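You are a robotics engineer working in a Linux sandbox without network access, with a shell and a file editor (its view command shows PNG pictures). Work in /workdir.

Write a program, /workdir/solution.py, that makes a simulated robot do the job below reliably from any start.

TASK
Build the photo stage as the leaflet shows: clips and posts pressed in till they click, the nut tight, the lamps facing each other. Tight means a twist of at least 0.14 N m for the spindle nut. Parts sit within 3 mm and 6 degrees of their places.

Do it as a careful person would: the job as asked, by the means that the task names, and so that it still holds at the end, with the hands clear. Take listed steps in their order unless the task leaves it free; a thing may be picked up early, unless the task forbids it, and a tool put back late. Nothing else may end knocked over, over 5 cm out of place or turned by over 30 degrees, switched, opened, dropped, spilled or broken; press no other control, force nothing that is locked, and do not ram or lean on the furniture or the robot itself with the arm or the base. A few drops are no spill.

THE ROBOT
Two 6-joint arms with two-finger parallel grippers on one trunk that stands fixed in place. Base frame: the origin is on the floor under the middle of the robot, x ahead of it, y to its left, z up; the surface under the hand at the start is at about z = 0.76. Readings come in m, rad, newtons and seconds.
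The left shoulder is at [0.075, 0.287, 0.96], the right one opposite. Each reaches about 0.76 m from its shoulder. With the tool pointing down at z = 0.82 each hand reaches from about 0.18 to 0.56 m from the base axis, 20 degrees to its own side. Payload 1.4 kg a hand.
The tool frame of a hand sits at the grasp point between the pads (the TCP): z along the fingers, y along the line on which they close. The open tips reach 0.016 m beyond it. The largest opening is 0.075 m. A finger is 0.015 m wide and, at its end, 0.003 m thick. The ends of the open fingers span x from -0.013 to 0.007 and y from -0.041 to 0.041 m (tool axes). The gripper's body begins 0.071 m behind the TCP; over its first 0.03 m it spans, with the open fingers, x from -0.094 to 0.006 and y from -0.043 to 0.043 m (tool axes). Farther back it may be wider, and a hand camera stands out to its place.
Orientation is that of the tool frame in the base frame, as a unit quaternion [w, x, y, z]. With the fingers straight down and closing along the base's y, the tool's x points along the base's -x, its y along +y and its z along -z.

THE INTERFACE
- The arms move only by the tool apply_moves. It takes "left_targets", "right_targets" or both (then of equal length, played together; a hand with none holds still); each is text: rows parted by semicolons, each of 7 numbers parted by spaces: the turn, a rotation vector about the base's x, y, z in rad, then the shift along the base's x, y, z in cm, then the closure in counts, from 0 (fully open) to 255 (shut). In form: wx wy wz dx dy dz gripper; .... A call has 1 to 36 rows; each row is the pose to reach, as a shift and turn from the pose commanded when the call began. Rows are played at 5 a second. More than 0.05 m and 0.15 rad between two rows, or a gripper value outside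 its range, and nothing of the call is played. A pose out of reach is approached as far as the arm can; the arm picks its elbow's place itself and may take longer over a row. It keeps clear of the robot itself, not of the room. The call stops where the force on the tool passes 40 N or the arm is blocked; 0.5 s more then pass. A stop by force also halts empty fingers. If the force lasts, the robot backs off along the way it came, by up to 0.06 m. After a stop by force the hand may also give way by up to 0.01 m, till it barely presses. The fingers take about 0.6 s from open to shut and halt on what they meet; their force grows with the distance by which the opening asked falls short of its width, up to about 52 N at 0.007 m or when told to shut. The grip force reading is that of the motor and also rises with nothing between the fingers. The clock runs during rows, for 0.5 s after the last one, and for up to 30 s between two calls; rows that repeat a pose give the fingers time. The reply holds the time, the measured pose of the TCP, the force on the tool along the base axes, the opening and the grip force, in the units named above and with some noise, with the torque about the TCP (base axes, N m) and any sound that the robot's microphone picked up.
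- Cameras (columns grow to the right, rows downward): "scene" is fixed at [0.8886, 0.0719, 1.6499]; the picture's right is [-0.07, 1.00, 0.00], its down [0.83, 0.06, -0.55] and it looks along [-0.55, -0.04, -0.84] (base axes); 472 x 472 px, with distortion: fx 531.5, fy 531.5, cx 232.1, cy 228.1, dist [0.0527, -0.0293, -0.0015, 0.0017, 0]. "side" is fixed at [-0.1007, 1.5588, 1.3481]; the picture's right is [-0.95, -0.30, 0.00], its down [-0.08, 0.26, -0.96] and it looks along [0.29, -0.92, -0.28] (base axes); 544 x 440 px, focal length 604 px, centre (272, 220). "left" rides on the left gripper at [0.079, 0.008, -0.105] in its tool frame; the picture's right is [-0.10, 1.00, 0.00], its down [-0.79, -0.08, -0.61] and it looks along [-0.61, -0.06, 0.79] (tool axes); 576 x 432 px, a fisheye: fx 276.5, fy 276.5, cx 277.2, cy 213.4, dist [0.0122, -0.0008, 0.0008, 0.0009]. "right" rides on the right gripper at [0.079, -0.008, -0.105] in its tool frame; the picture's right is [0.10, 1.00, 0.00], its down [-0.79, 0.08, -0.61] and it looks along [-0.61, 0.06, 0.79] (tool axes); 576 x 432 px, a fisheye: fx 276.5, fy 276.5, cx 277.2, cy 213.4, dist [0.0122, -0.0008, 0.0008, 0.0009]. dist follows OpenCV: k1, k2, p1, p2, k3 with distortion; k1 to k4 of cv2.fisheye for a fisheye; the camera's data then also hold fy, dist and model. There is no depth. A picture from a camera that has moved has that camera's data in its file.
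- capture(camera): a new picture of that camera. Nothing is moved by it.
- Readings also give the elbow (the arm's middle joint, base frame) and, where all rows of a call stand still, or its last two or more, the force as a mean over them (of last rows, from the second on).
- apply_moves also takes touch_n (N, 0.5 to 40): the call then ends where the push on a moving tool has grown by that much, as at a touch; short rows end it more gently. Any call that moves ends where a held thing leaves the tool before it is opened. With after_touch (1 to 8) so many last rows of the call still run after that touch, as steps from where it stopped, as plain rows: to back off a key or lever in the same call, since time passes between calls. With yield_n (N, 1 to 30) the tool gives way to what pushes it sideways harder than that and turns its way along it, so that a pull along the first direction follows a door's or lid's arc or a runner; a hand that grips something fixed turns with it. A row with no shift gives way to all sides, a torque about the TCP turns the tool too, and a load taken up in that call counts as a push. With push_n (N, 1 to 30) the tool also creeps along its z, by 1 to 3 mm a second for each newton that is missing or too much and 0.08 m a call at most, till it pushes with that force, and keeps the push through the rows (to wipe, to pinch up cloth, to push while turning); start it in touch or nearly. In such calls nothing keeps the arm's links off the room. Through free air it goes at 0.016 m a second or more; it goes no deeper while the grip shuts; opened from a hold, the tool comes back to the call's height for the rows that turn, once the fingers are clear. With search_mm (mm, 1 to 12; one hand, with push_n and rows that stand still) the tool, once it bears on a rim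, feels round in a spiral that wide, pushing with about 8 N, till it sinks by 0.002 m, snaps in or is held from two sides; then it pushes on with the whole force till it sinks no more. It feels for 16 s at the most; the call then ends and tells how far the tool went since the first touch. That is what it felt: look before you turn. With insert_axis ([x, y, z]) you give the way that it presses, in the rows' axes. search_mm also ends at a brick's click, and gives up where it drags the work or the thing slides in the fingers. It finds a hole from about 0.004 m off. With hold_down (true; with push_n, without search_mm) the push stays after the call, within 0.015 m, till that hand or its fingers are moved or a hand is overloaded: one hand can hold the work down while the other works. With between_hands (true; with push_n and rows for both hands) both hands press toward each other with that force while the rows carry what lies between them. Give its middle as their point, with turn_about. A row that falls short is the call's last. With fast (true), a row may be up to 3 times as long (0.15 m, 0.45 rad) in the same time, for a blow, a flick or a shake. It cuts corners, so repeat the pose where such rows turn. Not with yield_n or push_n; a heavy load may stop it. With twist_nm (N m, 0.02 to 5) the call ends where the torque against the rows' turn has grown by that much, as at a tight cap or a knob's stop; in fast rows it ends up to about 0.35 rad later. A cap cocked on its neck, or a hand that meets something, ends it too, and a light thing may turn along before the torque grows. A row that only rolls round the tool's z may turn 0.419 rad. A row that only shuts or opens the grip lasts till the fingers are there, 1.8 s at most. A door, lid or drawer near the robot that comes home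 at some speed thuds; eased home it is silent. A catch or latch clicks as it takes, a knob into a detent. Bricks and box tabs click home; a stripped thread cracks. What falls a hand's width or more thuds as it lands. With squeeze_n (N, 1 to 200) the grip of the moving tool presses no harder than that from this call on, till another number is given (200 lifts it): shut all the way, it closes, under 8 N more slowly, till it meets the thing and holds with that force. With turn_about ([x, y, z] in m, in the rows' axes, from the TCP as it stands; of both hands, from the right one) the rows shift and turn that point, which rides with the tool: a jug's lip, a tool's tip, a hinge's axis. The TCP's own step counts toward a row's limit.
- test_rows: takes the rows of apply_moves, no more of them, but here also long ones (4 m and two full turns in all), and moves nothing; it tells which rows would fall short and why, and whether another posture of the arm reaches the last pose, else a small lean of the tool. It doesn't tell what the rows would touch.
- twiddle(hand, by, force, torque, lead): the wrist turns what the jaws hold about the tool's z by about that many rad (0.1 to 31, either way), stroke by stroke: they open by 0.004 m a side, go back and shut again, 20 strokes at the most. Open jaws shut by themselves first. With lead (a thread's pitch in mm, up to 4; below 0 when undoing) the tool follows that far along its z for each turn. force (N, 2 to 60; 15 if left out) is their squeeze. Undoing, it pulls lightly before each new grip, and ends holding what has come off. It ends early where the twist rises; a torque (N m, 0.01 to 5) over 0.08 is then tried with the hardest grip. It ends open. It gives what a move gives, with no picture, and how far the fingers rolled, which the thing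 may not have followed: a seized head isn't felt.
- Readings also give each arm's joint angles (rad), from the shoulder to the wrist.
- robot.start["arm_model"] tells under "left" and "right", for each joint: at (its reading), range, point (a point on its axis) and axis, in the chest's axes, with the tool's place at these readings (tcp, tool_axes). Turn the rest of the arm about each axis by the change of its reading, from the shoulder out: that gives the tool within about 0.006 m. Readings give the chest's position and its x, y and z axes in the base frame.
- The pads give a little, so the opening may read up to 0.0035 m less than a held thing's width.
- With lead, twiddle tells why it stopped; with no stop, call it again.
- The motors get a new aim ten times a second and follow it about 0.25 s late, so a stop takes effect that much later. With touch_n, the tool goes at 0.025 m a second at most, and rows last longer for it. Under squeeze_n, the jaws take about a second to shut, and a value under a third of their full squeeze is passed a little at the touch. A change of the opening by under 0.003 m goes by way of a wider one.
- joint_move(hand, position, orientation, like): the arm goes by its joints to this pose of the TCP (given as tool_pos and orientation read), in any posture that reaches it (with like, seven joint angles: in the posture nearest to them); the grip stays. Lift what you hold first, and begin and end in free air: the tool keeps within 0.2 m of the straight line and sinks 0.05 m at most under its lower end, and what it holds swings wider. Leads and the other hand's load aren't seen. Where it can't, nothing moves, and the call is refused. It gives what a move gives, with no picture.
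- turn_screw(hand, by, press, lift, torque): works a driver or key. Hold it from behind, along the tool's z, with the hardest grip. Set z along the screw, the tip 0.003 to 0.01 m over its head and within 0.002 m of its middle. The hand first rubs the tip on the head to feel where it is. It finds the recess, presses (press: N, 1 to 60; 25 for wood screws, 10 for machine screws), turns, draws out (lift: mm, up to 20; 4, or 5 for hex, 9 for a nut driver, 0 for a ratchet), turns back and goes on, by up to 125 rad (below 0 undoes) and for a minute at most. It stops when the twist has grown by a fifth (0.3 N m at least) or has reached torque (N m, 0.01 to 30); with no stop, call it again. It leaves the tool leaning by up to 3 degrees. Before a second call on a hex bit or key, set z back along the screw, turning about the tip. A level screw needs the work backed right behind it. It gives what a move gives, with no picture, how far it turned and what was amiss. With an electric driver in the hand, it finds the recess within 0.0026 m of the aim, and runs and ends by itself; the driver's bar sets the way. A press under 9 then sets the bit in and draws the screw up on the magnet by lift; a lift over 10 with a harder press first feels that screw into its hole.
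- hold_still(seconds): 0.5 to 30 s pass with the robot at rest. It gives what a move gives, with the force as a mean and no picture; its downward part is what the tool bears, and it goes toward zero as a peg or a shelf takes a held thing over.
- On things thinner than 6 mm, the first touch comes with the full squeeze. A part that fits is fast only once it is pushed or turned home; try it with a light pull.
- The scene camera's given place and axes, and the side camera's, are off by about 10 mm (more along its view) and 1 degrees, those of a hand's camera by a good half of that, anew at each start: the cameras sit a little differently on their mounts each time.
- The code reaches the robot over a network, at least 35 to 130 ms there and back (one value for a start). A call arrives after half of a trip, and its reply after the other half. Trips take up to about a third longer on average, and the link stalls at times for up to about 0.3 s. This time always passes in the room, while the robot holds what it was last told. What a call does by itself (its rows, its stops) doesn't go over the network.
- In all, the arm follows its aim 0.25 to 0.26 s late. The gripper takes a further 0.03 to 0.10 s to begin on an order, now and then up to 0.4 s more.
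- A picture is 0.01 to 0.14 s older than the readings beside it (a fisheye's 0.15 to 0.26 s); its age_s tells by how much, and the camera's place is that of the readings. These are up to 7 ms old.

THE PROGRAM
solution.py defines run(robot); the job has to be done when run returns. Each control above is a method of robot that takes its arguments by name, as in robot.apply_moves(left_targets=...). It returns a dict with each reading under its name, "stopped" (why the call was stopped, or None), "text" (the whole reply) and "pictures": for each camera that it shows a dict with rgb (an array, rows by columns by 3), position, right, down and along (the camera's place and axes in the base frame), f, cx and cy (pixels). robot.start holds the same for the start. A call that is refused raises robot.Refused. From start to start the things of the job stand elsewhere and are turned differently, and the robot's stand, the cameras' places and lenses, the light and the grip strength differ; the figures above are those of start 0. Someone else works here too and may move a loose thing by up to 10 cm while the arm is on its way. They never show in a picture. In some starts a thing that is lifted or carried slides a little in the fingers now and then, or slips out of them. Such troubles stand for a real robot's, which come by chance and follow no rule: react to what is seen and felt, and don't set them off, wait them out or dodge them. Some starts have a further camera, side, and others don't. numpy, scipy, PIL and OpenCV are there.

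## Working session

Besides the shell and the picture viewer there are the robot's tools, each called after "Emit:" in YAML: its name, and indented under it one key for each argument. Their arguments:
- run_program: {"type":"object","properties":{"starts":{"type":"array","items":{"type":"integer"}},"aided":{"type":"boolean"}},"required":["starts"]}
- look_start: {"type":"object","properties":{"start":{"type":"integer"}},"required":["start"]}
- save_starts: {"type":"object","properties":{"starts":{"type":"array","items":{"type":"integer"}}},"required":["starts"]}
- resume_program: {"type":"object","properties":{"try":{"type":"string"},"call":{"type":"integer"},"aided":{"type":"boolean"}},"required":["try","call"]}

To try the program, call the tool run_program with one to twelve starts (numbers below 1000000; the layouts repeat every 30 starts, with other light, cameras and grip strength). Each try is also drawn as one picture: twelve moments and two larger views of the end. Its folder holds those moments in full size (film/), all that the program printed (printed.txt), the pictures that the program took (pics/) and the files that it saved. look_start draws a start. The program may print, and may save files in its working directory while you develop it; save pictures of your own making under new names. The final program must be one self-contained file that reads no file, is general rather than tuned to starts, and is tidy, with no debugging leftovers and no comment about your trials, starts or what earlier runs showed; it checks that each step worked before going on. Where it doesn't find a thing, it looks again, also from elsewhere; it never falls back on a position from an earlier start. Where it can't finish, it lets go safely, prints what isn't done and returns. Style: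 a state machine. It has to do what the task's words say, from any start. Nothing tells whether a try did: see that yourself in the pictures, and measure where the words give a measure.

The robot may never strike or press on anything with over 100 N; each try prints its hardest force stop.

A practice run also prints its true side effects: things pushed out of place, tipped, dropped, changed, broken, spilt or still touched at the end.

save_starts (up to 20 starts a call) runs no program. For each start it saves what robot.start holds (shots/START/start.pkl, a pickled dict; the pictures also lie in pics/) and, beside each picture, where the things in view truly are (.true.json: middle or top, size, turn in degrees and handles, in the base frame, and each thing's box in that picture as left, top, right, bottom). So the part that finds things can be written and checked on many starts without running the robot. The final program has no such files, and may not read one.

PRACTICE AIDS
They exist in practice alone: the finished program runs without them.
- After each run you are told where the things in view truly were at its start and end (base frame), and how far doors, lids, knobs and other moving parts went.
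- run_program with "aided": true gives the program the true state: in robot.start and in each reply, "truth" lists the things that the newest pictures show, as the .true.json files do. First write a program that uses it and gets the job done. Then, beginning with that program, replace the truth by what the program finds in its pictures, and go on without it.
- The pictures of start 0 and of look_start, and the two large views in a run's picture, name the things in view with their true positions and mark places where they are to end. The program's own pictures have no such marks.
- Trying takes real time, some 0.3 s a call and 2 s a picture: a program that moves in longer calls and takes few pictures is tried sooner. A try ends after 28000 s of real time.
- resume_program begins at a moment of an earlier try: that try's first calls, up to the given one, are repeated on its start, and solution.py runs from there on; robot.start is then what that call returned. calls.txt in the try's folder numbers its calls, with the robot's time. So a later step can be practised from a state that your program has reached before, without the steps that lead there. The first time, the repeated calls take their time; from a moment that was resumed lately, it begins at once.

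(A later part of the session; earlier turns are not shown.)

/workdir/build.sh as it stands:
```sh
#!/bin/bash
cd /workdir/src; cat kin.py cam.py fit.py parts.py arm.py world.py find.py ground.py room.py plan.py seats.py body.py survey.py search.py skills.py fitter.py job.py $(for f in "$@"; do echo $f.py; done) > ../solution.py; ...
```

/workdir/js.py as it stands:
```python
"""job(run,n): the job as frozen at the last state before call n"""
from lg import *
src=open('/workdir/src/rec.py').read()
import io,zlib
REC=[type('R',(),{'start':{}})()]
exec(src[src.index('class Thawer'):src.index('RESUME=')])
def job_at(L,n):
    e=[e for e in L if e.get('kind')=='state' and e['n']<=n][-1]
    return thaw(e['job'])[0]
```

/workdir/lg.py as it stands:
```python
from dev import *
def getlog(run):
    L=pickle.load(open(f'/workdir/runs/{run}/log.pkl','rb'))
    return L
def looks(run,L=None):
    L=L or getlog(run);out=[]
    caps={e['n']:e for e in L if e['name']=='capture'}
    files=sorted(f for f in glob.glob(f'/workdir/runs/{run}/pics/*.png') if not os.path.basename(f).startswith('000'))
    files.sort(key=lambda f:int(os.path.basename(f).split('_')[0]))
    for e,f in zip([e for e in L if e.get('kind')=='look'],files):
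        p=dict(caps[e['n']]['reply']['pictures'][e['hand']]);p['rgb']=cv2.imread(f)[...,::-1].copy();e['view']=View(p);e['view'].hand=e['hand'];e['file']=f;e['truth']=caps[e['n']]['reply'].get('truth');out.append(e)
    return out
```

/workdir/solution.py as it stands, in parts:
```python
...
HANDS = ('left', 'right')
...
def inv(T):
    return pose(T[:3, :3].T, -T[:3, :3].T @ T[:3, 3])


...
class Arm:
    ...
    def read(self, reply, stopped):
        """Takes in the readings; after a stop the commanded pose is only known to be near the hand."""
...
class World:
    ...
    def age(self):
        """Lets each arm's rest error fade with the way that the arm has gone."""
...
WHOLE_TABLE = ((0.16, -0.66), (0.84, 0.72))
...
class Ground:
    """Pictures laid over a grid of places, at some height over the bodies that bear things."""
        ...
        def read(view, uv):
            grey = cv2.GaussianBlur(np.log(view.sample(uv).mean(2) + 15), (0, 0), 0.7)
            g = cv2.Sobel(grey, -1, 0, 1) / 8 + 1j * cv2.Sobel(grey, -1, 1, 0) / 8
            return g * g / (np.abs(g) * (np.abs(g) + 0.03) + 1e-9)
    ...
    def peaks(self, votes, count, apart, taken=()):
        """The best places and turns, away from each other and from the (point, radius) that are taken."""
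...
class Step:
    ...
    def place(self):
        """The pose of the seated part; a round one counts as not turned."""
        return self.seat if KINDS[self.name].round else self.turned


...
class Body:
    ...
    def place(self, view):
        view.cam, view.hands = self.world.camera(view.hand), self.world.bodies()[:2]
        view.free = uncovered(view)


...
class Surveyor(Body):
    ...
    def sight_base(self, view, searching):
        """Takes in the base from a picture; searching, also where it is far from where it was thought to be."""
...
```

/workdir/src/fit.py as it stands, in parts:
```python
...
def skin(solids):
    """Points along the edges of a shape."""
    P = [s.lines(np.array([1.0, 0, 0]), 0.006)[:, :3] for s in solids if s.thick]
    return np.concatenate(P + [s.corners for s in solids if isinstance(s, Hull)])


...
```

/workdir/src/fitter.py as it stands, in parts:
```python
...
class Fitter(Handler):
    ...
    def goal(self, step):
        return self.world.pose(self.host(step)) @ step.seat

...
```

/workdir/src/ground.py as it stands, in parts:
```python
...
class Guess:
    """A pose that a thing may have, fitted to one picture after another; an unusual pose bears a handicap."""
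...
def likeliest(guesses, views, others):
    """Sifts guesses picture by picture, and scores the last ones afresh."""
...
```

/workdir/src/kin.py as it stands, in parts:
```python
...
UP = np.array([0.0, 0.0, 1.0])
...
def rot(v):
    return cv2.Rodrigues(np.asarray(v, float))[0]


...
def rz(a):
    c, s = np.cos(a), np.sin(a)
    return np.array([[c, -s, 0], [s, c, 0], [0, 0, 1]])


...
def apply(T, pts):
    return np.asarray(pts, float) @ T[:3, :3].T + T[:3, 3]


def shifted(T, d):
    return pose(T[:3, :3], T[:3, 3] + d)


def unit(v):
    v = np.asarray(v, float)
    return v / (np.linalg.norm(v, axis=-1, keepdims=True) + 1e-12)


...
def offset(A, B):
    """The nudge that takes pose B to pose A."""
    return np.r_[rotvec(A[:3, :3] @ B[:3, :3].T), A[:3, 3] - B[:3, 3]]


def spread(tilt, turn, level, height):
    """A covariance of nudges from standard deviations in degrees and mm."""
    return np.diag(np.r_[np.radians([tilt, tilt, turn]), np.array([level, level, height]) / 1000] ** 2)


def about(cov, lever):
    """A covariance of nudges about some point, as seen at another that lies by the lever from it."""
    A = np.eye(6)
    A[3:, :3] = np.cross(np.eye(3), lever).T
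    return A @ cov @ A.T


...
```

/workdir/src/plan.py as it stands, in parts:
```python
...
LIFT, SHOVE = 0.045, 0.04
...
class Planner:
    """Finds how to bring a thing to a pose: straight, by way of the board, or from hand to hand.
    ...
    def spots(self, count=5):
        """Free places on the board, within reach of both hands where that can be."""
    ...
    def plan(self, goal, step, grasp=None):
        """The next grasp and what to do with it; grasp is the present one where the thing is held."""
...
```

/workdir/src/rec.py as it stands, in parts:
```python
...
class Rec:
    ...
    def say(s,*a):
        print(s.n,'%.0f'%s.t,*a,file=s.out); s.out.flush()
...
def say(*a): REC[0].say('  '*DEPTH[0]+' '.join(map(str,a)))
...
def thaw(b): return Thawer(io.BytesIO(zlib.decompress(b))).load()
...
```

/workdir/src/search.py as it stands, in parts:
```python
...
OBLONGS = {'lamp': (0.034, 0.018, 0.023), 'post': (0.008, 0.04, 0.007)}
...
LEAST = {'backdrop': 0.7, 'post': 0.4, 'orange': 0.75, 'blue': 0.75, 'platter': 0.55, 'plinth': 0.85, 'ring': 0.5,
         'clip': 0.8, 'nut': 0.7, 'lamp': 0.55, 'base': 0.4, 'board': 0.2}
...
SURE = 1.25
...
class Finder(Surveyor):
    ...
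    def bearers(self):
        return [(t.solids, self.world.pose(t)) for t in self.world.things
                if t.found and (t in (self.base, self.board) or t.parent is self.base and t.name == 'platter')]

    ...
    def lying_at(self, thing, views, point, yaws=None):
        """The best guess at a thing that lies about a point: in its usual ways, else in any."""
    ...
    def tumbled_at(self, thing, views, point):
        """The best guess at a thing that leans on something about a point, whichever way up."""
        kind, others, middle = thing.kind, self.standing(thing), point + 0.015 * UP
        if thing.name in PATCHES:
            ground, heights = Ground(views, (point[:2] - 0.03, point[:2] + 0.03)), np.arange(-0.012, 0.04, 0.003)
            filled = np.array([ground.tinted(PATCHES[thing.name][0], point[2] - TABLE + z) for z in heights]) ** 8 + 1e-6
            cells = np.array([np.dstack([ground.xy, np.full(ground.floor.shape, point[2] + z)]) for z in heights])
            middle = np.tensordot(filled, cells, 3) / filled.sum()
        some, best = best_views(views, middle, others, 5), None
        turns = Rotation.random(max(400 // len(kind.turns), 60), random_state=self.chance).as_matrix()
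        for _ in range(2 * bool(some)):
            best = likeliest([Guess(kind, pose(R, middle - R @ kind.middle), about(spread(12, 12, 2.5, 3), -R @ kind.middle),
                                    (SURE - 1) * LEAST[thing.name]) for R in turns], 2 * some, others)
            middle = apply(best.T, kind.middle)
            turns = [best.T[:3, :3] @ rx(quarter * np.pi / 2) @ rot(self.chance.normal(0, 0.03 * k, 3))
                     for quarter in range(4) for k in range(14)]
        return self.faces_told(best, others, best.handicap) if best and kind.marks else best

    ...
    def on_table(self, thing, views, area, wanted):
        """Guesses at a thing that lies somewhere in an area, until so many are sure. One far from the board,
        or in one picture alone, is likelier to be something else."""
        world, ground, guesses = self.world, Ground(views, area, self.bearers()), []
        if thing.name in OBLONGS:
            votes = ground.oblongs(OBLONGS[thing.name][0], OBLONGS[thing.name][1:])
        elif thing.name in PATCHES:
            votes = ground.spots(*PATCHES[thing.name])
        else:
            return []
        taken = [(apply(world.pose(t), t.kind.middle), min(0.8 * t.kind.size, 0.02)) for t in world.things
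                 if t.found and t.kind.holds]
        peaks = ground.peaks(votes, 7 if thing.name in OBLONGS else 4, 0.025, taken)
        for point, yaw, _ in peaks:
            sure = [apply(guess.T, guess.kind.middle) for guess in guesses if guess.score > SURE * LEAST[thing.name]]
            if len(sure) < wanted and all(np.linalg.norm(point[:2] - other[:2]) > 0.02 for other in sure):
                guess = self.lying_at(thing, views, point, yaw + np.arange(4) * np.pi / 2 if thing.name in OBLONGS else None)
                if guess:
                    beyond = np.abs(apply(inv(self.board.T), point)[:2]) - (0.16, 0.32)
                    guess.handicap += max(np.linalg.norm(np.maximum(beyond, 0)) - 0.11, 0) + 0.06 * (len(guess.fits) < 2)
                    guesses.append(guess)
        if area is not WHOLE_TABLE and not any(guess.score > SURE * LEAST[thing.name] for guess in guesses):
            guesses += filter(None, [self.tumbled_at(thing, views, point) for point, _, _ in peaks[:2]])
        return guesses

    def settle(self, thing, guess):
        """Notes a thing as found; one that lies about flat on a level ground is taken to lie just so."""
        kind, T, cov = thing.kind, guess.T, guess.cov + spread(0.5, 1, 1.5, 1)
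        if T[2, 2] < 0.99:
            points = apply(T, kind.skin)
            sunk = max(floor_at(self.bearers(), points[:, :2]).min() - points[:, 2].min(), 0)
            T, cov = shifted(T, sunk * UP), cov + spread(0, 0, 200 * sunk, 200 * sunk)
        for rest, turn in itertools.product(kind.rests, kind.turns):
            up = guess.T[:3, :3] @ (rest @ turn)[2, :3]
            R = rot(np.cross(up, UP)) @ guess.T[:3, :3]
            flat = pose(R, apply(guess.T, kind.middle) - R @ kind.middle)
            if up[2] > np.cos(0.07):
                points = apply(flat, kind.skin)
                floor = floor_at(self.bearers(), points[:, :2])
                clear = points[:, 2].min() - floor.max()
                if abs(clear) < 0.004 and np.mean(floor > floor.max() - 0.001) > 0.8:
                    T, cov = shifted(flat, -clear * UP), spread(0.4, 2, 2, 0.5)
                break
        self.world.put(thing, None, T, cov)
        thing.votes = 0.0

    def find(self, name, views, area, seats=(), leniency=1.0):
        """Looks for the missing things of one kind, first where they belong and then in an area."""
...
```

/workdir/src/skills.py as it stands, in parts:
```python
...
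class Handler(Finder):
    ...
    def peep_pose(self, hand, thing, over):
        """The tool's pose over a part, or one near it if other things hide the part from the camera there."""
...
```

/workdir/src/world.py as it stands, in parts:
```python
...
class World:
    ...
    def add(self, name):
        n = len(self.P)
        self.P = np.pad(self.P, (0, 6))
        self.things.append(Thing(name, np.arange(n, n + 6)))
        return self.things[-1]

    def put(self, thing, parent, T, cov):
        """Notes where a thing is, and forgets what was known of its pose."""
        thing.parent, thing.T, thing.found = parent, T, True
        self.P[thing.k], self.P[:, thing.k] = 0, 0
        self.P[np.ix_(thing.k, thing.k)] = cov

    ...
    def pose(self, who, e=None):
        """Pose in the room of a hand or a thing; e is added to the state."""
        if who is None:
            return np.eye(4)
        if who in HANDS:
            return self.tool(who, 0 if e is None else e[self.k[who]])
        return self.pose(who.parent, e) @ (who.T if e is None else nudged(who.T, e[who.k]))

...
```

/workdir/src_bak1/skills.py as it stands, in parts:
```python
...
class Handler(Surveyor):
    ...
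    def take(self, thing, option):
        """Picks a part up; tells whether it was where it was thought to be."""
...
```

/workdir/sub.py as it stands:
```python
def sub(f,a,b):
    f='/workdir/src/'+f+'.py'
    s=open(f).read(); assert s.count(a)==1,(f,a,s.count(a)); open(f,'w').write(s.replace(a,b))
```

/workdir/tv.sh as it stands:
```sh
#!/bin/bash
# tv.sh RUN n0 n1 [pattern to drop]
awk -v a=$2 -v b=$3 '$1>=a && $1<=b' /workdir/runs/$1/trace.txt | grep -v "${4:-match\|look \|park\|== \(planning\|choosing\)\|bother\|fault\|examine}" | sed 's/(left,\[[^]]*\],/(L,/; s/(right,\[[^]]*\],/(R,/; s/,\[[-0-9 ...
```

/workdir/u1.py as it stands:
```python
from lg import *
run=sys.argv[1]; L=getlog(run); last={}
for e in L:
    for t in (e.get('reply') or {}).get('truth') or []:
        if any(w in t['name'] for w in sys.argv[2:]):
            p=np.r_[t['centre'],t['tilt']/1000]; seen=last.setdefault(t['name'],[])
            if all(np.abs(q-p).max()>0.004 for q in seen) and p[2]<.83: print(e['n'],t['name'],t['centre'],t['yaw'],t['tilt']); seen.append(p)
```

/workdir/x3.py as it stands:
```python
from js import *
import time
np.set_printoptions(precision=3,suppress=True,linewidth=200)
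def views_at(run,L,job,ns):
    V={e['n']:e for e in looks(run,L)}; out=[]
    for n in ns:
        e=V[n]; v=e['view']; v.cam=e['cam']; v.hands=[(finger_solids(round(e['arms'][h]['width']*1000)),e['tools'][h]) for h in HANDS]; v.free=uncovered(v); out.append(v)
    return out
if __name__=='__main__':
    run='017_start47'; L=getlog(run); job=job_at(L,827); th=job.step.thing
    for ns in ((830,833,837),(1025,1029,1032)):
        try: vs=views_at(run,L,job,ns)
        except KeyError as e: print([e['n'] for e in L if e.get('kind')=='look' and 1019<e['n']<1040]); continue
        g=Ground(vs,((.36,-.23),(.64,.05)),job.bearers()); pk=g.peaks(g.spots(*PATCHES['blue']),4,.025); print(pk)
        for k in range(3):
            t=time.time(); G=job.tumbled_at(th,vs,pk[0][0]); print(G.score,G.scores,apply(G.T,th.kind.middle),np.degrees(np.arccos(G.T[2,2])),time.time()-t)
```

```bash
cd /workdir && W=230 ./tv.sh 017_start47 486 604 'way_to\|park\|== \(planning\|choosing\)\|bother\|fault\|examine\|match base' | head -70; ./py u1.py 017_start47 'clip'
```

```text
488 974 look right pic 59
488 974 match clip q 0.68 n 92 s 0.72 [-1.5 -1.4 9. ] [-4.8 0.9 0.9]
488 974 match clip loose q 0.77 n 83 s 0.73 [-2.6 -3.2 8.9] [-5.7 0.4 2.5]
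488 974 [485] grip (clip,Opt(right 0.51 w20 z[ 0.1461 0.0389 -0.9885] at [ 0.5009 -0.1689 0.7668])) -> False 
488 974 [488] plan ([0.5485 0.0484 0.7772],right clip,None) -> Plan(Opt(right 0.47 w20 z[ 0.0631 0.0401 -0.9972] at [ 0.4979 -0.1682 0.7669]), board, Opt(right 0.36 w20 z[-0.1736 0. -0.9848] at [ 0.3025 -0.0061 0.7663])) 
488 974 == taking right clip 
492 978 look right pic 60
492 978 match clip q 0.49 n 63 s 0.70 [0.5 0. 1.6] [ 0.9 -0.4 2.2]
492 978 match clip loose q 0.62 n 91 s 0.74 [1. 0.7 2.6] [0.9 0. 1.6]
492 978 [488] grip (clip,Opt(right 0.47 w20 z[ 0.0631 0.0401 -0.9972] at [ 0.4979 -0.1682 0.7669])) RAISED Lost('the clip is not where it was')
492 978 TROUBLE the clip is not where it was
492 978 == retreating right clip 
494 982 == seeking right clip 
499 990 look right pic 61
502 993 look right pic 62
505 998 look right pic 63
505 998 found clip 0.90 [ 0.4966 -0.1686 0.7828] z [ 0.014 -0.101 0.9948] x [-0.0698 0.9924 0.1017]
505 998 [494] seek (clip) -> None 
505 998 [505] plan ([0.5485 0.0482 0.7772],right clip,None) -> Plan(Opt(right 0.46 w24 z[ 0.2278 0.1151 -0.9669] at [ 0.4963 -0.1669 0.7659]), board, Opt(right 0.50 w24 z[ 0. 0.2419 -0.9703] at [ 0.3027 -0.0211 0.7663])) 
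505 998 == taking right clip 
508 1004 look right pic 64
508 1004 match clip q 0.54 n 42 s 0.89 [ 0.6 -0.7 -0.8] [ 5.9 3. -11. ]
508 1004 match clip loose q 0.59 n 41 s 0.93 [ 0.2 -0.6 -0.2] [ 7.4 3.1 -13. ]
508 1004 [505] grip (clip,Opt(right 0.46 w24 z[ 0.2278 0.1151 -0.9669] at [ 0.4963 -0.1669 0.7659])) -> False 
508 1004 [508] plan ([0.5483 0.048 0.7772],right clip,None) -> Plan(Opt(right 0.52 w24 z[ 0.1328 0.1154 -0.9844] at [ 0.4991 -0.165 0.7593]), board, Opt(right 0.64 w24 z[ 0. 0.1392 -0.9903] at [ 0.3027 -0.0211 0.7663])) 
508 1004 == taking right clip 
511 1008 look right pic 65
511 1008 match clip q 0.74 n 59 s 0.98 [ 1.1 -0.5 3.7] [ 3.4 1.6 -7.2]
511 1008 match clip loose q 0.74 n 61 s 0.97 [ 1.7 -0.3 4.2] [ 3.4 1.9 -7.3]
513 1012 [512] reach (right) -> 0.00158 | [7.1 0.1 5.9] mm [ -47.8 -212.1 -21.2] strain [ 0. 0. 0.26 -0.06 0. 0. ]
515 1015 [513] close_on (clip,right,Grasp) -> True width 19.4 of 24.0
515 1015 [508] grip (clip,Opt(right 0.52 w24 z[ 0.1328 0.1154 -0.9844] at [ 0.4991 -0.165 0.7593])) -> True 
516 1018 [516] plan ([0.5482 0.0478 0.7773],right clip,Grasp) -> Plan(Opt(right 0.00 w24 z[ 0.1176 0.1403 -0.9831] at [ 0.5005 -0.1638 0.7973]), board, Opt(right 0.49 w24 z[-0. 0.1311 -0.9914] at [ 0.3025 -0.0061 0.7663])) 
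516 1018 == setting_down right clip 
520 1029 look right pic 66
520 1029 match clip q 0.42 n 46 s 0.59 [ 0.4 0.8 -2. ] [-1.5 2.2 0.9]
520 1029 match clip loose q 0.45 n 31 s 0.90 [11.6 1.4 -0.3] [-2.2 9.5 -0.1]
520 1029 match clip loose q 0.35 n 35 s 0.52 [ 4.6 0.1 -0.1] [0.1 0. 2.2]
520 1029 match clip loose q 0.49 n 55 s 0.92 [-11.8 0.2 -1. ] [-1.3 -5.4 1.7]
520 1029 match clip loose q 0.49 n 56 s 0.91 [ 2.1 -0.1 -1. ] [-1.2 1.1 3.5]
520 1029 match clip loose q 0.26 n 28 s 0.34 [-0.2 1.4 -1.2] [-1. 1.3 3. ]
520 1029 match clip loose q 0.21 n 22 s 0.45 [1.1 0.2 0.3] [-0.7 5.2 2.5]
520 1029 match clip loose q 0.21 n 10 s 0.29 [-0.7 1.9 -1.6] [-1.1 4. 5.1]
520 1029 match clip q 0.46 n 36 s 0.85 [ 7.7 0.5 -0.2] [-1.8 8.8 -0.9]
520 1029 match clip loose q 0.45 n 31 s 0.90 [11.6 1.4 -0.3] [-2.2 9.5 -0.1]
521 1031 [520] reach (R,0.003) -> 0.001513 | [-0. 0.5 89.3] mm [-246.3 -55.2 -4.9] strain [ 0. 0. 0. -0.01 0. 0. ]
522 1032 [521] touch_down (right) -> None | [ 0. -0.1 89.5] mm [-245.1 -53.3 -13.1] 
525 1037 [516] put_down (clip) -> None 
525 1037 [525] plan ([0.5482 0.0478 0.7773],right clip,None) -> Plan(Opt(left 0.17 w24 z[-0. -0.5299 -0.848 ] at [ 0.3031 -0.0054 0.7663]), seat, Opt(left 0.21 w24 z[ 0.5299 0.0057 -0.848 ] at [0.5482 0.0478 0.7773])) 
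525 1037 == taking right clip 
529 1052 look left pic 67
529 1052 match clip q 0.50 n 66 s 0.69 [-0.4 0.3 -1.3] [-2.9 -3.7 1.2]
529 1052 match clip loose q 0.50 n 65 s 0.69 [-0.8 0.5 -1.4] [-2.9 -4.6 0.8]
531 1058 [530] reach (left) -> 0.0007263 | [ 0. 0.3 88.2] mm [-247.8 -56.5 -10.5] 
533 1061 [531] close_on (clip,left,Grasp) -> False width 18.9 of 24.0
534 1062 [525] grip (clip,Opt(left 0.17 w24 z[-0. -0.5299 -0.848 ] at [ 0.3031 -0.0054 0.7663])) RAISED Trouble('the left hand did not get the clip')
534 1062 TROUBLE the left hand did not get the clip
534 1062 == retreating right clip 
537 1067 == seeking right clip 
541 1080 look right pic 68
544 1084 look right pic 69
548 1098 look left pic 70
548 1098 found clip 1.13 [ 0.3013 -0.0203 0.7783] z [-0.0219 -0.9998 -0. ] x [ 0. 0. -1.]
548 1098 [537] seek (clip) -> None 
548 1098 [548] plan ([0.5482 0.0481 0.7772],right clip,None) -> Plan(Opt(right 1.06 w20 z[ 0.0168 0.7659 -0.6428] at [ 0.3017 -0.0033 0.7783]), board, Opt(right 1.19 w20 z[-0.4924 0.4132 -0.766 ] at [ 0.3045 -0.1861 0.7664])) 
548 1098 == taking right clip 
551 1109 look right pic 71
551 1109 match clip q 0.85 n 172 s 1.24 [-0.2 0.8 0.8] [0.4 1.6 0.3]
551 1109 match clip loose q 0.85 n 175 s 1.25 [-0.2 1.1 1.2] [0.2 1.6 0.3]
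553 1113 [552] reach (right) -> 0.001233 | [89.8 0.5 -1.4] mm [-246. -49.9 1.3] strain [0. 0. 0. 0. 0.01 0. ]
4 yellow card clip [0.625, -0.07, 0.777] -163.0 0
4 yellow card clip [0.506, -0.173, 0.784] -180.0 36
433 yellow card clip [0.314, -0.01, 0.826] -61.0 1
444 yellow card clip [0.311, -0.009, 0.783] -61.0 0
462 yellow card clip [0.562, 0.155, 0.818] 90.0 1
488 yellow card clip [0.558, 0.156, 0.794] 90.0 0
529 yellow card clip [0.312, -0.021, 0.778] -175.0 90
560 yellow card clip [0.356, -0.08, 0.822] -61.0 1
570 yellow card clip [0.357, -0.085, 0.783] -60.0 0
586 yellow card clip [0.561, 0.043, 0.818] -89.0 2
611 yellow card clip [0.558, 0.044, 0.794] -89.0 0
```

```bash
cd /workdir && cat mkres.py; cat > x4.py <<'E'
from x3 import *
import re
for run in sorted(os.path.basename(r) for r in glob.glob('/workdir/runs/01[67]_*')):
    L=getlog(run); S=[e for e in L if e.get('kind')=='state' and e['state']=='seeking']
    for e in S[:6]:
        if run=='017_start55' and e is not S[0]: continue
        job=thaw(e['job'])[0]; th=job.step.thing; ns=[k['n'] for k in L if k.get('kind')=='look' and k['n']>e['n']][:3]
        vs=views_at(run,L,job,ns); last=apply(th.T,th.kind.middle); t=time.time()
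        G=job.on_table(th,vs,(last[:2]-.14,last[:2]+.14),1)
        tr=[(t['centre'],t['tilt']) for k in L if k['name']=='capture' and k['n']==ns[-1] for t in k['reply']['truth'] if th.name in t['name'] and np.linalg.norm(np.array(t['centre'])-last)<.2]
        print(run,e['n'],th.name,'%.0fs'%(time.time()-t),tr)
        for g in G: print('     %.2f h%.2f'%(g.score/LEAST[th.name],g.handicap),apply(g.T,th.kind.middle),'%.0f'%np.degrees(np.arccos(g.T[2,2])))
E
./py x4.py
```

```text
"""python mkres.py RUN n [python settings...]: state note at call n -> src/state.py"""
import sys,pickle,base64
L=pickle.load(open(f'/workdir/runs/{sys.argv[1]}/log.pkl','rb')); e=[e for e in L if e.get('kind')=='state' and e['n']==int(sys.argv[2])][0]
open('src/state.py','w').write("\nRESUME=%r\n"%base64.b64encode(e['job'])+'\n'.join(sys.argv[3:])+'\n'); print(e['state'],e['step'])
017_start35 407 clip 1s [([0.259, -0.091, 0.776], 90)]
     1.57 h0.00 [ 0.252 -0.094  0.776] 89
017_start39 182 nut 0s [([0.249, -0.064, 0.772], 0)]
     1.30 h0.00 [ 0.253 -0.064  0.772] 2
017_start44 122 platter 0s [([0.343, 0.264, 0.774], 0)]
     1.43 h0.00 [0.333 0.269 0.774] 1
017_start47 494 clip 8s [([0.506, -0.173, 0.784], 36)]
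     1.06 h0.00 [ 0.496 -0.17   0.773] 86
     1.06 h0.20 [ 0.498 -0.17   0.785] 36
017_start47 537 clip 1s [([0.31, -0.022, 0.778], 90)]
     1.42 h0.00 [ 0.3   -0.02   0.778] 90
017_start47 827 blue 7s [([0.502, -0.104, 0.798], 126)]
     1.05 h0.00 [ 0.507 -0.087  0.772] 88
     1.38 h0.19 [ 0.499 -0.099  0.789] 125
017_start47 838 blue 7s [([0.502, -0.104, 0.798], 126)]
     0.89 h0.00 [ 0.507 -0.089  0.773] 79
     1.42 h0.19 [ 0.497 -0.1    0.789] 126
017_start47 892 blue 17s []
     0.70 h0.00 [ 0.55  -0.334  0.767] 88
     0.44 h0.00 [ 0.572 -0.335  0.763] 81
     0.40 h0.02 [ 0.523 -0.335  0.764] 84
     0.60 h0.19 [ 0.543 -0.323  0.784] 19
     0.58 h0.19 [ 0.551 -0.322  0.77 ] 85
017_start47 946 blue 20s []
     0.74 h0.00 [ 0.553 -0.322  0.768] 90
     0.55 h0.02 [ 0.565 -0.323  0.759] 67
     0.79 h0.19 [ 0.554 -0.321  0.776] 118
     0.69 h0.19 [ 0.552 -0.328  0.772] 82
017_start52 434 clip 1s [([0.36, 0.0, 0.783], 0)]
     1.60 h0.00 [0.359 0.003 0.782] 1
017_start55 413 clip 1s [([0.494, -0.046, 0.788], 0), ([0.59, 0.095, 0.777], 0)]
     1.45 h0.00 [ 0.491 -0.044  0.789] 1
017_start56 427 clip 1s [([0.308, -0.079, 0.778], 90)]
     1.33 h0.00 [ 0.303 -0.079  0.779] 89
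```

```bash
cd /workdir && for k in backdrop post orange blue platter plinth ring clip nut lamp; do echo -n "$k: "; grep -h "found $k " runs/01[5-7]_*/trace.txt | awk '$1<130{print $5}' | sort -n | tr '\n' ' ' | cut -c1-170; echo; done
```

```text
backdrop: 1.01 1.03 1.05 1.10 1.11 1.12 1.14 1.14 1.14 1.15 1.16 1.18 1.18 1.19 1.19 1.23 1.23 1.25 1.25 1.25 1.27 1.27 1.28 

post: 0.50 0.54 0.57 0.57 0.57 0.58 0.59 0.61 0.62 0.62 0.62 0.63 0.63 0.63 0.63 0.64 0.64 0.64 0.64 0.65 0.65 0.65 0.65 0.65 0.65 0.66 0.66 0.66 0.66 0.66 0.67 0.67 0.67 0.67 

orange: 0.99 1.04 1.06 1.10 1.10 1.12 1.12 1.13 1.13 1.13 1.14 1.15 1.15 1.16 1.17 1.17 1.18 1.20 1.20 1.21 1.24 1.24 1.25 

blue: 1.20 1.25 1.25 1.26 1.26 1.28 1.29 1.30 1.30 1.31 1.32 1.33 1.33 1.33 1.33 1.33 1.33 1.34 1.35 1.35 1.35 1.36 1.39 

platter: 0.72 0.73 0.75 0.75 0.76 0.76 0.78 0.79 0.79 0.80 0.80 0.80 0.80 0.81 0.81 0.81 0.82 0.83 0.83 0.84 0.85 0.86 0.86 

plinth: 1.20 1.25 1.26 1.27 1.27 1.29 1.29 1.29 1.30 1.31 1.31 1.32 1.32 1.33 1.33 1.33 1.36 1.38 1.38 1.39 1.39 1.39 1.40 

ring: 0.64 0.67 0.67 0.67 0.69 0.69 0.69 0.70 0.70 0.72 0.74 0.75 0.75 0.76 0.77 0.77 0.79 0.79 0.80 0.80 0.80 0.80 0.81 0.82 

clip: 0.85 0.88 0.92 0.93 0.94 0.94 0.95 0.96 0.96 0.96 0.96 0.97 0.98 0.99 1.00 1.01 1.02 1.02 1.04 1.04 1.05 1.05 1.06 1.06 1.06 1.07 1.07 1.08 1.08 1.08 1.08 1.09 1.10 1.10 

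nut: 0.71 0.94 1.07 1.08 1.08 1.11 1.16 1.16 1.21 1.22 1.23 1.23 1.24 1.25 1.26 1.27 1.28 1.28 1.30 1.30 1.30 1.31 1.33 

lamp: 0.56 0.60 0.63 0.63 0.63 0.64 0.64 0.64 0.66 0.66 0.67 0.67 0.68 0.68 0.69 0.69 0.69 0.69 0.70 0.70 0.71 0.72 0.72 0.72 0.73 0.74 0.74 0.74 0.75 0.75 0.76 0.77 0.78 0.78 
```

```bash
cd /workdir && cat > ed.py <<'E'
from sub import sub
s=open('src/search.py').read()
a=s.index('        peaks = ground.peaks(votes'); b=s.index('    def settle(')
s=s[:a]+'''        sure, unsure = [], []
        for point, yaw, _ in ground.peaks(votes, 7 if thing.name in OBLONGS else 4, 0.025, taken):
            if len(sure) < wanted and all(np.linalg.norm(point[:2] - other[:2]) > 0.02 for other in sure):
                guess = self.lying_at(thing, views, point, yaw + np.arange(4) * np.pi / 2 if thing.name in OBLONGS else None)
                if guess and weigh(guess, point) > SURE * LEAST[thing.name]:
                    sure.append(apply(guess.T, guess.kind.middle))
                elif guess:
                    unsure.append((-guess.score, *point))
        for _, *point in sorted(unsure)[:(wanted - len(sure)) * (1 if area is WHOLE_TABLE else 2)]:
            guess = self.tumbled_at(thing, views, np.array(point))
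            if guess and guess.score > 1.1 * LEAST[thing.name]:
                weigh(guess, point)
        return guesses

'''+s[b:]
open('src/search.py','w').write(s)
sub('search','''        world, ground, guesses = self.world, Ground(views, area, self.bearers()), []
''','''        def weigh(guess, point):
            beyond = np.abs(apply(inv(self.board.T), point)[:2]) - (0.16, 0.32)
            guess.handicap += max(np.linalg.norm(np.maximum(beyond, 0)) - 0.11, 0) + 0.06 * (len(guess.fits) < 2)
            guesses.append(guess)
            return guess.score

        world, ground, guesses = self.world, Ground(views, area, self.bearers()), []
''')
sub('search','''(SURE - 1) * LEAST[thing.name]) for R in turns], 2 * some, others)''','''0.08) for R in turns], 2 * some, others)''')
sub('search','''for _ in range(2 * bool(some)):''','''for _ in range(2 * (len(some) > 1)):''')
E
python ed.py && ./build.sh rec && cat > x5.py <<'E'
from x3 import *
import solution as Z
runs=sorted(os.path.basename(r) for r in glob.glob('/workdir/runs/01[67]_*'))[int(sys.argv[1])::2]
for run in runs:
    L=getlog(run); S=[e for e in L if e.get('kind')=='state' and e['state']=='choosing']
    if not S: continue
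    e=S[0]; job=thaw(e['job'])[0]; ns=[k['n'] for k in L if k.get('kind')=='look' and k['n']<=e['n']][2:]
    V={k['n']:k for k in looks(run,L)}; vs=[]
    now={h:copy.copy(a.__dict__) for h,a in job.arms.items()}
    for n in ns[:-6]:
        for h in HANDS: job.arms[h].__dict__.update(V[n]['arms'][h])
        job.world.age(); v=V[n]['view']; job.sight_base(v,False); job.place(v); vs.append(v)
    vs+=views_at(run,L,job,ns[-6:])
    TR={(t['name'],tuple(t['centre'])):t for k in L if k['name']=='capture' and k['n']<=e['n'] for t in k['reply']['truth']}
    for name,tn in (('clip','clip'),('nut','nut'),('lamp','lamp head')):
        ths=[t for t in job.things if t.name==name]; old=[t.T for t in ths]
        for t in ths: t.found=False
        t0=time.time(); G=job.on_table(ths[0],vs,WHOLE_TABLE,len(ths)); dt=time.time()-t0
        for t in ths: t.found=True
        if dt>4:
            print(run,name,'%.0fs'%dt,[(t['centre'],t['tilt']) for t in TR.values() if tn in t['name']])
            for g in sorted(G,key=lambda g:-g.score)[:4]: print('     %.2f h%.2f'%(g.score/LEAST[name],g.handicap),apply(g.T,g.kind.middle),'%.0f'%np.degrees(np.arccos(g.T[2,2])),len(g.fits))
E
(./py x5.py 0 > /tmp/a.txt 2>&1 & ./py x5.py 1 > /tmp/b.txt 2>&1; wait); cat /tmp/a.txt /tmp/b.txt
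```

```text
016_start23 lamp 6s [([0.255, -0.188, 0.784], 0), ([0.203, 0.0, 0.781], 9)]
     1.43 h0.00 [ 0.189 -0.002  0.782] 9 5
     1.32 h0.00 [ 0.24  -0.191  0.784] 1 4
     0.54 h0.25 [0.541 0.717 0.778] 9 1
     0.49 h0.04 [0.621 0.009 0.781] 170 5
017_start31 lamp 30s [([0.263, -0.041, 0.783], 10), ([0.329, -0.149, 0.784], 0)]
     1.42 h0.00 [ 0.26  -0.045  0.781] 11 5
     1.34 h0.08 [ 0.325 -0.154  0.783] 0 10
     1.12 h0.00 [ 0.325 -0.156  0.783] 10 5
     0.63 h0.00 [ 0.323 -0.125  0.783] 2 5
017_start39 clip 14s [([0.534, -0.029, 0.783], 0), ([0.603, 0.14, 0.78], 76)]
     1.30 h0.00 [ 0.537 -0.027  0.784] 3 5
     1.18 h0.00 [0.605 0.142 0.779] 78 5
     0.22 h0.00 [0.223 0.062 0.777] 180 5
017_start39 lamp 43s [([0.296, -0.005, 0.784], 0), ([0.356, -0.169, 0.784], 0)]
     1.17 h0.00 [ 0.359 -0.169  0.782] 1 4
     1.16 h0.00 [ 0.298 -0.004  0.783] 0 5
     0.70 h0.04 [0.635 0.026 0.785] 97 5
     0.36 h0.11 [0.639 0.601 0.781] 12 1
017_start47 clip 23s [([0.625, -0.07, 0.777], 0), ([0.506, -0.173, 0.784], 36)]
     1.28 h0.08 [ 0.497 -0.169  0.784] 35 10
     1.19 h0.00 [ 0.615 -0.064  0.778] 2 5
     1.10 h0.08 [ 0.615 -0.064  0.778] 2 10
     0.98 h0.00 [ 0.496 -0.169  0.78 ] 4 5
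017_start47 lamp 31s [([0.348, 0.203, 0.784], 0), ([0.274, 0.075, 0.784], 0)]
     1.33 h0.00 [0.263 0.077 0.784] 1 5
     1.19 h0.00 [0.336 0.206 0.784] 1 5
     0.62 h0.04 [ 0.674 -0.026  0.791] 84 5
     0.55 h0.00 [ 0.67 -0.07  0.78] 10 5
016_start21 lamp 25s [([0.384, -0.068, 0.784], 0), ([0.303, -0.114, 0.784], 0)]
     1.48 h0.00 [ 0.295 -0.121  0.782] 2 5
     1.15 h0.00 [ 0.377 -0.077  0.783] 2 5
     0.69 h0.04 [0.677 0.011 0.786] 164 5
     0.31 h0.15 [0.705 0.583 0.779] 91 1
016_start7 lamp 24s [([0.3, -0.074, 0.784], 0), ([0.323, -0.366, 0.778], 0)]
     1.25 h0.00 [ 0.291 -0.078  0.783] 1 5
     1.18 h0.08 [ 0.31  -0.37   0.779] 1 6
     0.95 h0.00 [ 0.312 -0.369  0.779] 13 3
     0.73 h0.17 [ 0.496 -0.505  0.776] 98 1
017_start35 lamp 42s [([0.229, -0.244, 0.784], 0), ([0.292, 0.018, 0.784], 0)]
     1.25 h0.00 [ 0.218 -0.249  0.781] 1 2
     1.24 h0.00 [0.287 0.014 0.783] 2 5
     1.12 h0.08 [0.286 0.014 0.783] 1 10
     1.11 h0.08 [ 0.219 -0.248  0.782] 1 4
017_start44 clip 21s [([0.563, -0.109, 0.777], 0), ([0.586, -0.201, 0.777], 0)]
     1.19 h0.00 [ 0.582 -0.192  0.778] 1 4
     1.19 h0.00 [ 0.558 -0.101  0.778] 2 5
     0.78 h0.00 [ 0.598 -0.196  0.767] 87 4
     0.78 h0.02 [ 0.569 -0.1    0.771] 77 5
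017_start44 lamp 29s [([0.26, -0.074, 0.784], 0), ([0.246, -0.226, 0.784], 0)]
     1.31 h0.00 [ 0.244 -0.224  0.783] 2 3
     1.20 h0.00 [ 0.255 -0.071  0.783] 1 5
     0.65 h0.00 [ 0.246 -0.185  0.786] 4 4
     0.52 h0.00 [ 0.63  -0.07   0.788] 12 5
017_start56 clip 14s [([0.631, 0.019, 0.772], 90), ([0.619, -0.109, 0.777], 0)]
     1.35 h0.00 [ 0.612 -0.115  0.778] 1 5
     1.21 h0.00 [0.627 0.013 0.77 ] 90 5
     0.58 h0.02 [ 0.632 -0.113  0.763] 88 4
     0.42 h0.00 [0.251 0.029 0.778] 4 5
017_start56 lamp 48s [([0.274, 0.256, 0.784], 0), ([0.355, -0.001, 0.784], 0)]
     1.24 h0.00 [0.273 0.256 0.783] 0 5
     1.10 h0.00 [ 0.35  -0.003  0.783] 2 5
     0.56 h0.00 [0.682 0.293 0.783] 29 4
     0.52 h0.00 [ 0.668 -0.018  0.773] 5 5
```

```bash
cd /workdir && cat > x6.py <<'E'
from x3 import *
def show(p): return (p.way,p.take and (p.take.hand,round(p.take.cost,2),'rough'*p.take.grasp.rough,round(p.take.grasp.width*1000)))
if sys.argv[1]=='a':
    L=getlog('017_start55'); job=job_at(L,410); th=job.step.thing; o=job.plan.take
    over=shifted(o.pose@o.grasp.T,LIFT*UP); T=job.peep_pose(o.hand,th,over); print(offset(T,over))
    run='017_start47'; L=getlog(run); job=job_at(L,827); th=job.step.thing
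    vs=views_at(run,L,job,(830,833,837)); job.find('blue',vs,((.36,-.23),(.64,.05))); print(th.found,apply(th.T,th.kind.middle))
    p=Planner(job.world,th,job.board,1).plan(job.goal(job.step),job.step); print(show(p),(p.take.pose@p.take.grasp.T))
    # how often would a peep pose be used
    for run in sorted(os.path.basename(r) for r in glob.glob('/workdir/runs/01[57]_*')):
        for e in getlog(run):
            if e.get('kind')=='state' and e['state']=='taking':
                try: job=thaw(e['job'])[0]
                except Exception: break
                th=job.step.thing; o=job.plan.take; over=shifted(o.pose@o.grasp.T,LIFT*UP); T=job.peep_pose(o.hand,th,over)
                if T is not over: print(run,e['n'],th.name,offset(T,over))
else:
    rng=np.random.default_rng(1)
    for run in ('017_start47','017_start35'):
        L=getlog(run); seen=set()
        for e in L:
            if e.get('kind')=='state' and e['state']=='taking' and e['step'] not in seen and 'right' not in e['step']:
                seen.add(e['step']); job=thaw(e['job'])[0]; th=job.step.thing; K=th.kind
                if not K.rests: continue
                out=[]
                for k in range(3):
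                    spot=Planner(job.world,th,job.board).spots()[k]
                    R=rz(rng.uniform(0,7))@rot(unit(np.r_[rng.normal(0,1,2),0])*rng.uniform(.25,.7))@K.rests[rng.integers(len(K.rests))][:3,:3]
                    T=pose(R,spot-R@K.middle*[1,1,0]-UP*(K.skin@R[2]).min()); job.world.put(th,None,T,spread(1,1,1,1)); t=time.time()
                    try: out.append(show(Planner(job.world,th,job.board,1).plan(job.goal(job.step),job.step)))
                    except Trouble as x: out.append(str(x))
                print(run,th.name,out,flush=True)
E
(./py x6.py a > /tmp/a.txt 2>&1 & ./py x6.py b > /tmp/b.txt 2>&1; wait); cat /tmp/a.txt /tmp/b.txt | sed 's/np.float64//g'
```

```text
[-0.    -0.     0.6    0.     0.     0.005]
True [ 0.499 -0.099  0.796]
('air', ('right', (0.91), '', 10)) [[-0.836  0.08   0.543  0.516]
 [ 0.06   0.997 -0.054 -0.1  ]
 [-0.546 -0.012 -0.838  0.802]
 [ 0.     0.     0.     1.   ]]
015_start10 77 ring [-0.    -0.    -0.3    0.     0.     0.005]
015_start27 76 ring [-0.   -0.    0.3   0.    0.    0.06]
017_start39 428 clip [ 0.    -0.    -0.15   0.     0.     0.005]
017_start55 409 clip [-0.    -0.     0.6    0.     0.     0.005]
017_start55 424 clip [0.    0.    0.75  0.    0.    0.005]
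017_start55 439 clip [-0.     0.     0.6    0.     0.     0.005]
017_start55 455 clip [-0.    -0.     0.6    0.     0.     0.005]
017_start55 470 clip [-0.    -0.     0.6    0.     0.     0.005]
017_start55 485 clip [ 0.    -0.     0.6    0.     0.     0.005]
017_start55 499 clip [ 0.    -0.     0.75   0.     0.     0.005]
017_start55 513 clip [-0.    -0.     0.75   0.     0.     0.005]
017_start55 530 clip [-0.     0.     0.6    0.     0.     0.005]
017_start47 ring [('seat', ('left', (0.12), '', 52)), ('seat', ('left', (0.03), '', 52)), ('seat', ('left', (0.16), '', 52))]
017_start47 platter [('seat', ('left', (0.07), '', 36)), ('seat', ('left', (0.06), '', 36)), ('seat', ('left', (0.03), '', 36))]
017_start47 nut [('seat', ('left', (0.15), '', 26)), ('seat', ('left', (0.1), '', 26)), ('seat', ('left', (0.02), '', 26))]
017_start47 plinth [('board', ('right', (0.16), '', 54)), ('board', ('left', (0.14), '', 54)), ('seat', ('left', (0.22), '', 54))]
017_start47 clip [('board', ('right', (0.63), '', 20)), ('board', ('right', (0.39), '', 24)), ('board', ('right', (1.01), '', 34))]
017_start47 post [('seat', ('left', (0.24), '', 14)), ('board', ('right', (1.24), '', 14)), ('board', ('right', (1.26), '', 14))]
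017_start47 lamp [('seat', ('left', (0.25), '', 46)), ('seat', ('left', (0.13), '', 46)), ('board', ('right', (0.32), '', 46))]
017_start47 orange [('board', ('right', (1.73), '', 38)), ('seat', ('left', (0.42), '', 37)), ('board', ('right', (1.8), 'rough', 51))]
017_start47 blue [('board', ('right', (1.85), 'rough', 41)), ('seat', ('left', (0.34), '', 37)), ('board', ('left', (1.9), 'rough', 53))]
017_start35 ring [('seat', ('left', (0.13), '', 52)), ('seat', ('left', (0.12), '', 52)), ('seat', ('left', (0.3), '', 52))]
017_start35 platter [('seat', ('left', (0.05), '', 36)), ('seat', ('left', (0.17), '', 36)), ('seat', ('left', (0.12), '', 36))]
017_start35 nut [('seat', ('right', (0.19), '', 26)), ('board', ('left', (1.93), 'rough', 27)), ('seat', ('right', (0.3), '', 26))]
017_start35 plinth [('seat', ('right', (0.17), '', 54)), ('board', ('right', (0.13), '', 54)), ('seat', ('right', (0.26), '', 54))]
017_start35 clip [('seat', ('right', (0.93), '', 20)), ('board', ('right', (0.77), '', 20)), ('seat', ('left', (0.41), '', 20))]
017_start35 post [('seat', ('left', (1.29), '', 14)), ('board', ('left', (1.18), '', 14)), ('seat', ('left', (2.41), '', 14))]
017_start35 lamp [('board', ('left', (0.12), '', 46)), ('board', ('left', (0.18), '', 46)), ('board', ('left', (0.54), '', 46))]
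017_start35 orange [('air', ('right', (1.4), '', 38)), ('aside', ('left', (2.01), 'rough', 39)), ('board', ('right', (2.05), 'rough', 55))]
017_start35 blue [('seat', ('right', (0.6), '', 37)), ('board', ('right', (1.64), '', 38)), ('aside', ('left', (1.96), 'rough', 60))]
```

```bash
cd /workdir && cat > ed.py <<'E'
from sub import sub
sub('search','''            best = likeliest([Guess(kind, pose(R, middle - R @ kind.middle), about(spread(12, 12, 2.5, 3), -R @ kind.middle),
                                    0.08) for R in turns], 2 * some, others)
''','''            guesses = [Guess(kind, pose(R, middle - R @ kind.middle), about(spread(12, 12, 2.5, 3), -R @ kind.middle), 0.08)
                       for R in turns if R[2, 2] > -0.2 or thing.name not in ('ring', 'nut')]
            best = likeliest(guesses, 2 * some, others)
''')
E
python ed.py && python mkres.py 017_start47 827 "STOP_AFTER='blue filter'; LIMIT=2300" && ./build.sh rec state
```

```text
planning blue filter
```

Emit:
resume_program:
  try: "017_start47"
  call: 827
  aided: true

```text
start 47: the program ran to its end; ended at 1785 s after 83 calls; force stops 0; side effects: none; picture: runs/018_start47/film.png
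truly, at the start (base frame, m): stage base middle [0.492, 0.1, 0.795], turned -90.0 degrees; bearing ring middle [0.619, 0.269, 0.765], turned 4.0 degrees; white platter middle [0.387, 0.305, 0.774], turned -90.0 degrees; red plinth middle [0.406, -0.219, 0.782], turned 130.0 degrees; green backdrop middle [0.487, 0.393, 0.826], turned 0.0 degrees; lamp head middle [0.348, 0.203, 0.784], turned -19.0 degrees; orange filter middle [0.467, -0.16, 0.791], turned -90.0 degrees; lamp head middle [0.274, 0.075, 0.784], turned -163.0 degrees; blue filter middle [0.467, -0.096, 0.791], turned -90.0 degrees; spindle nut middle [0.301, -0.133, 0.772], turned -89.0 degrees; yellow card clip middle [0.625, -0.07, 0.777], turned -163.0 degrees; yellow card clip middle [0.506, -0.173, 0.784], turned -180.0 degrees; lamp post middle [0.544, -0.072, 0.811], turned -90.0 degrees; lamp post middle [0.544, -0.108, 0.811], turned -90.0 degrees; grey kit board middle [0.432, 0.1, 0.771], turned -90.0 degrees; cross screwdriver middle [0.604, -0.285, 0.771], turned 3.0 degrees
truly, at the end (base frame, m): stage base middle [0.492, 0.1, 0.795], turned -90.0 degrees; bearing ring middle [0.48, 0.1, 0.793], turned -102.0 degrees; white platter middle [0.48, 0.1, 0.806], turned 164.0 degrees; red plinth middle [0.479, 0.099, 0.819], turned 98.0 degrees; green backdrop middle [0.487, 0.391, 0.826], turned 0.0 degrees; lamp head middle [0.447, 0.0, 0.866], turned 89.0 degrees; orange filter middle [0.447, 0.187, 0.877], turned -90.0 degrees; lamp head middle [0.447, 0.2, 0.866], turned -90.0 degrees; blue filter middle [0.446, 0.013, 0.877], turned 89.0 degrees; spindle nut middle [0.48, 0.1, 0.821], turned -88.0 degrees; yellow card clip middle [0.558, 0.156, 0.794], turned 90.0 degrees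; yellow card clip middle [0.558, 0.044, 0.794], turned -89.0 degrees; lamp post middle [0.447, 0.2, 0.818], turned -150.0 degrees; lamp post middle [0.447, 0.0, 0.818], turned -13.0 degrees; grey kit board middle [0.432, 0.1, 0.771], turned -90.0 degrees; cross screwdriver middle [0.604, -0.285, 0.771], turned 3.0 degrees
truly, parts that move: calliper slide slides from 0 (shut) to 100 (open) mm: -0 at the start, -0 to -0 on the way, -0 at the end
blue filter 1785; undone ['blue filter', 'backdrop'] calls 83 t 1785 wall 340
```

Emit:
save_starts:
  starts: [55]

```text
shots/55: start.pkl, pics/000_scene.true.json, pics/000_right.true.json, pics/000_left.true.json, pics/000_side.true.json
```

```bash
cd /workdir && grep "TROUBLE\|found\|plan (" runs/018_start47/trace.txt | cut -c1-200; cat > ed.py <<'E'
from sub import sub
sub('rec','''            except (Trouble,rec.Refused) as trouble:
''','''            except Exception as trouble:
                if not isinstance(trouble,(Trouble,rec.Refused)): say('CRASH',traceback.format_exc()); print('CRASH')
''')
sub('rec','LIMIT=3500','LIMIT=2700')
E
python ed.py; ./build.sh rec; (OMP_NUM_THREADS=1 timeout 400 python fake.py 55 > /tmp/a.txt 2>&1 & OMP_NUM_THREADS=1 timeout 400 python fake.py 39 > /tmp/b.txt 2>&1; wait); cat /tmp/a.txt; echo; cat /tmp/b.txt; echo; grep -A8 "peep_pose (left,clip" /tmp/f55/trace.txt | cut -c1-160 | head -30
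```

```text
11 1652   found blue 1.18 [ 0.4979 -0.0988  0.7961] z [ 0.8023 -0.0653 -0.5933] x [-0.0781 -0.9969  0.004 ]
11 1652 [11] plan ([0.4374 0.0161 0.8506],blue filter,None) -> Plan(Opt(right 0.92 w10 z[ 0.5222 -0.0444 -0.8517] at [ 0.4775 -0.0971  0.8113]), air, Opt(left 0.75 w10 z[-0.0465 -0.749  -0.6609] at [0
19 1676 [19] plan ([0.4376 0.0162 0.8506],blue filter,Grasp) -> Plan(Opt(right 0.00 w10 z[ 0.5071 -0.0335 -0.8613] at [ 0.4744 -0.0994  0.8544]), air, Opt(left 0.75 w10 z[-0.1325 -0.9909 -0.0231] at [
38 1711 [38] plan ([0.4376 0.0161 0.8506],blue filter,Grasp) -> Plan(Opt(left 0.00 w10 z[-0.0972 -0.9946 -0.0363] at [ 0.3508 -0.1171  1.055 ]), seat, Opt(left 0.12 w10 z[ 0.3457  0.0058 -0.9383] at [
bearing ring 193; platter 253; spindle nut 594; plinth 646; left clip 689; right clip 750; left post 802; right post 850; left lamp 909; right lamp 989; orange filter 1052; blue filter 1115; backdrop 1164; undone [] calls 695 t 1182 wall 78
robot time 1182 pictures 93 cpu 78
bearing ring 0.0; platter 0.0; spindle nut 0.0; plinth 0.0; left clip 0.0; right clip 0.0; left post 0.0; right post 0.0; left lamp 0.0; right lamp 0.0; orange filter 0.0; blue filter 0.0; backdrop 0.0; 
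bearing ring 218; platter 275; spindle nut 629; plinth 680; left clip 790; right clip 989; left post 1047; right post 1146; left lamp 1210; right lamp 1274; orange filter 1336; blue filter 1398; backdrop 1458; undone [] calls 844 t 1478 wall 99
robot time 1478 pictures 105 cpu 99
bearing ring 0.0; platter 0.0; spindle nut 0.0; plinth 0.0; left clip 0.0; right clip 0.0; left post 0.0; right post 0.0; left lamp 0.0; right lamp 0.0; orange filter 0.0; blue filter 0.0; backdrop 0.0; 
360 646   [360] peep_pose (left,clip,[0.5845 0.092  0.8378]) -> [0.5845 0.092  0.8378] 
360 646   [360] way_to (left,[-0.389   0.9362  1.1306  0.5115  0.0454  0.0281],0.075,True) -> ([-0.3709  0.4545  1.6993  0.9192  0.4769  1.3895],[-0.3709  0.401
363 652   look left pic 47
363 652     match clip  q 0.98 n 200 s 1.43 [ 0.   0.2 -0.7] [-0.3  0.1 -1.9]
363 652     match clip loose q 0.98 n 200 s 1.43 [ 0.   0.3 -0.7] [-0.2  0.  -1.9]
365 655   [364] reach (left,[0.584  0.0923 0.7924]) -> 0.001795 | off deg [ 0.1  0.1 69.7] mm [  79.2 -162.4  -17.4] strain [-0.02  0.    0.    0.    0.    0.  
367 657   [365] close_on (clip,left,Grasp) -> True width 19.3 of 20.0
367 657 [360] grip (clip,Opt(left 0.35 w20 z[ 0.498  -0.1811 -0.848 ] at [0.5885 0.0906 0.76  ])) -> True 
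368 660 == planning left clip wall 39 cpu 39 mem 288
--
390 698   [390] peep_pose (left,clip,[ 0.4917 -0.0444  0.8487]) -> [ 0.4917 -0.0444  0.8537] 
390 698   [390] way_to (left,[-0.6426  0.7996  1.3595  0.3427 -0.1779 -0.2726],0.075,True) -> ([ 0.0075  0.7934  1.2704  1.0894 -0.5379 -1.592 ],[-0.0168  0.788
393 703   look left pic 51
393 703     match clip  q 1.00 n 138 s 1.32 [0.4 0.  0. ] [ 0.1  0.8 -1.6]
393 703     match clip loose q 1.00 n 138 s 1.32 [0.5 0.  0.1] [ 0.1  0.9 -1.5]
394 704   [394] way_to (left,[-0.5825  0.9719  1.03    0.7328 -0.5199 -0.8884],0.03412,True) -> ([-0.6392  0.8079  1.3469  0.3633 -0.1948 -0.3024],[-0.6309  0.8
400 713   [395] reach (left,[ 0.4917 -0.0438  0.8029]) -> 0.0006997 | off deg [ 0.1 -0.2  0.2] mm [ -15.9 -189.7   -6.5] strain [0. 0. 0. 0. 0. 0.]
402 715   [400] close_on (clip,left,Grasp) -> True width 19.3 of 20.0
402 715 [388] grip (clip,Opt(left 0.47 w20 z[-0.0001 -0.6185 -0.7858] at [ 0.4917 -0.0494  0.7715])) -> True 
```

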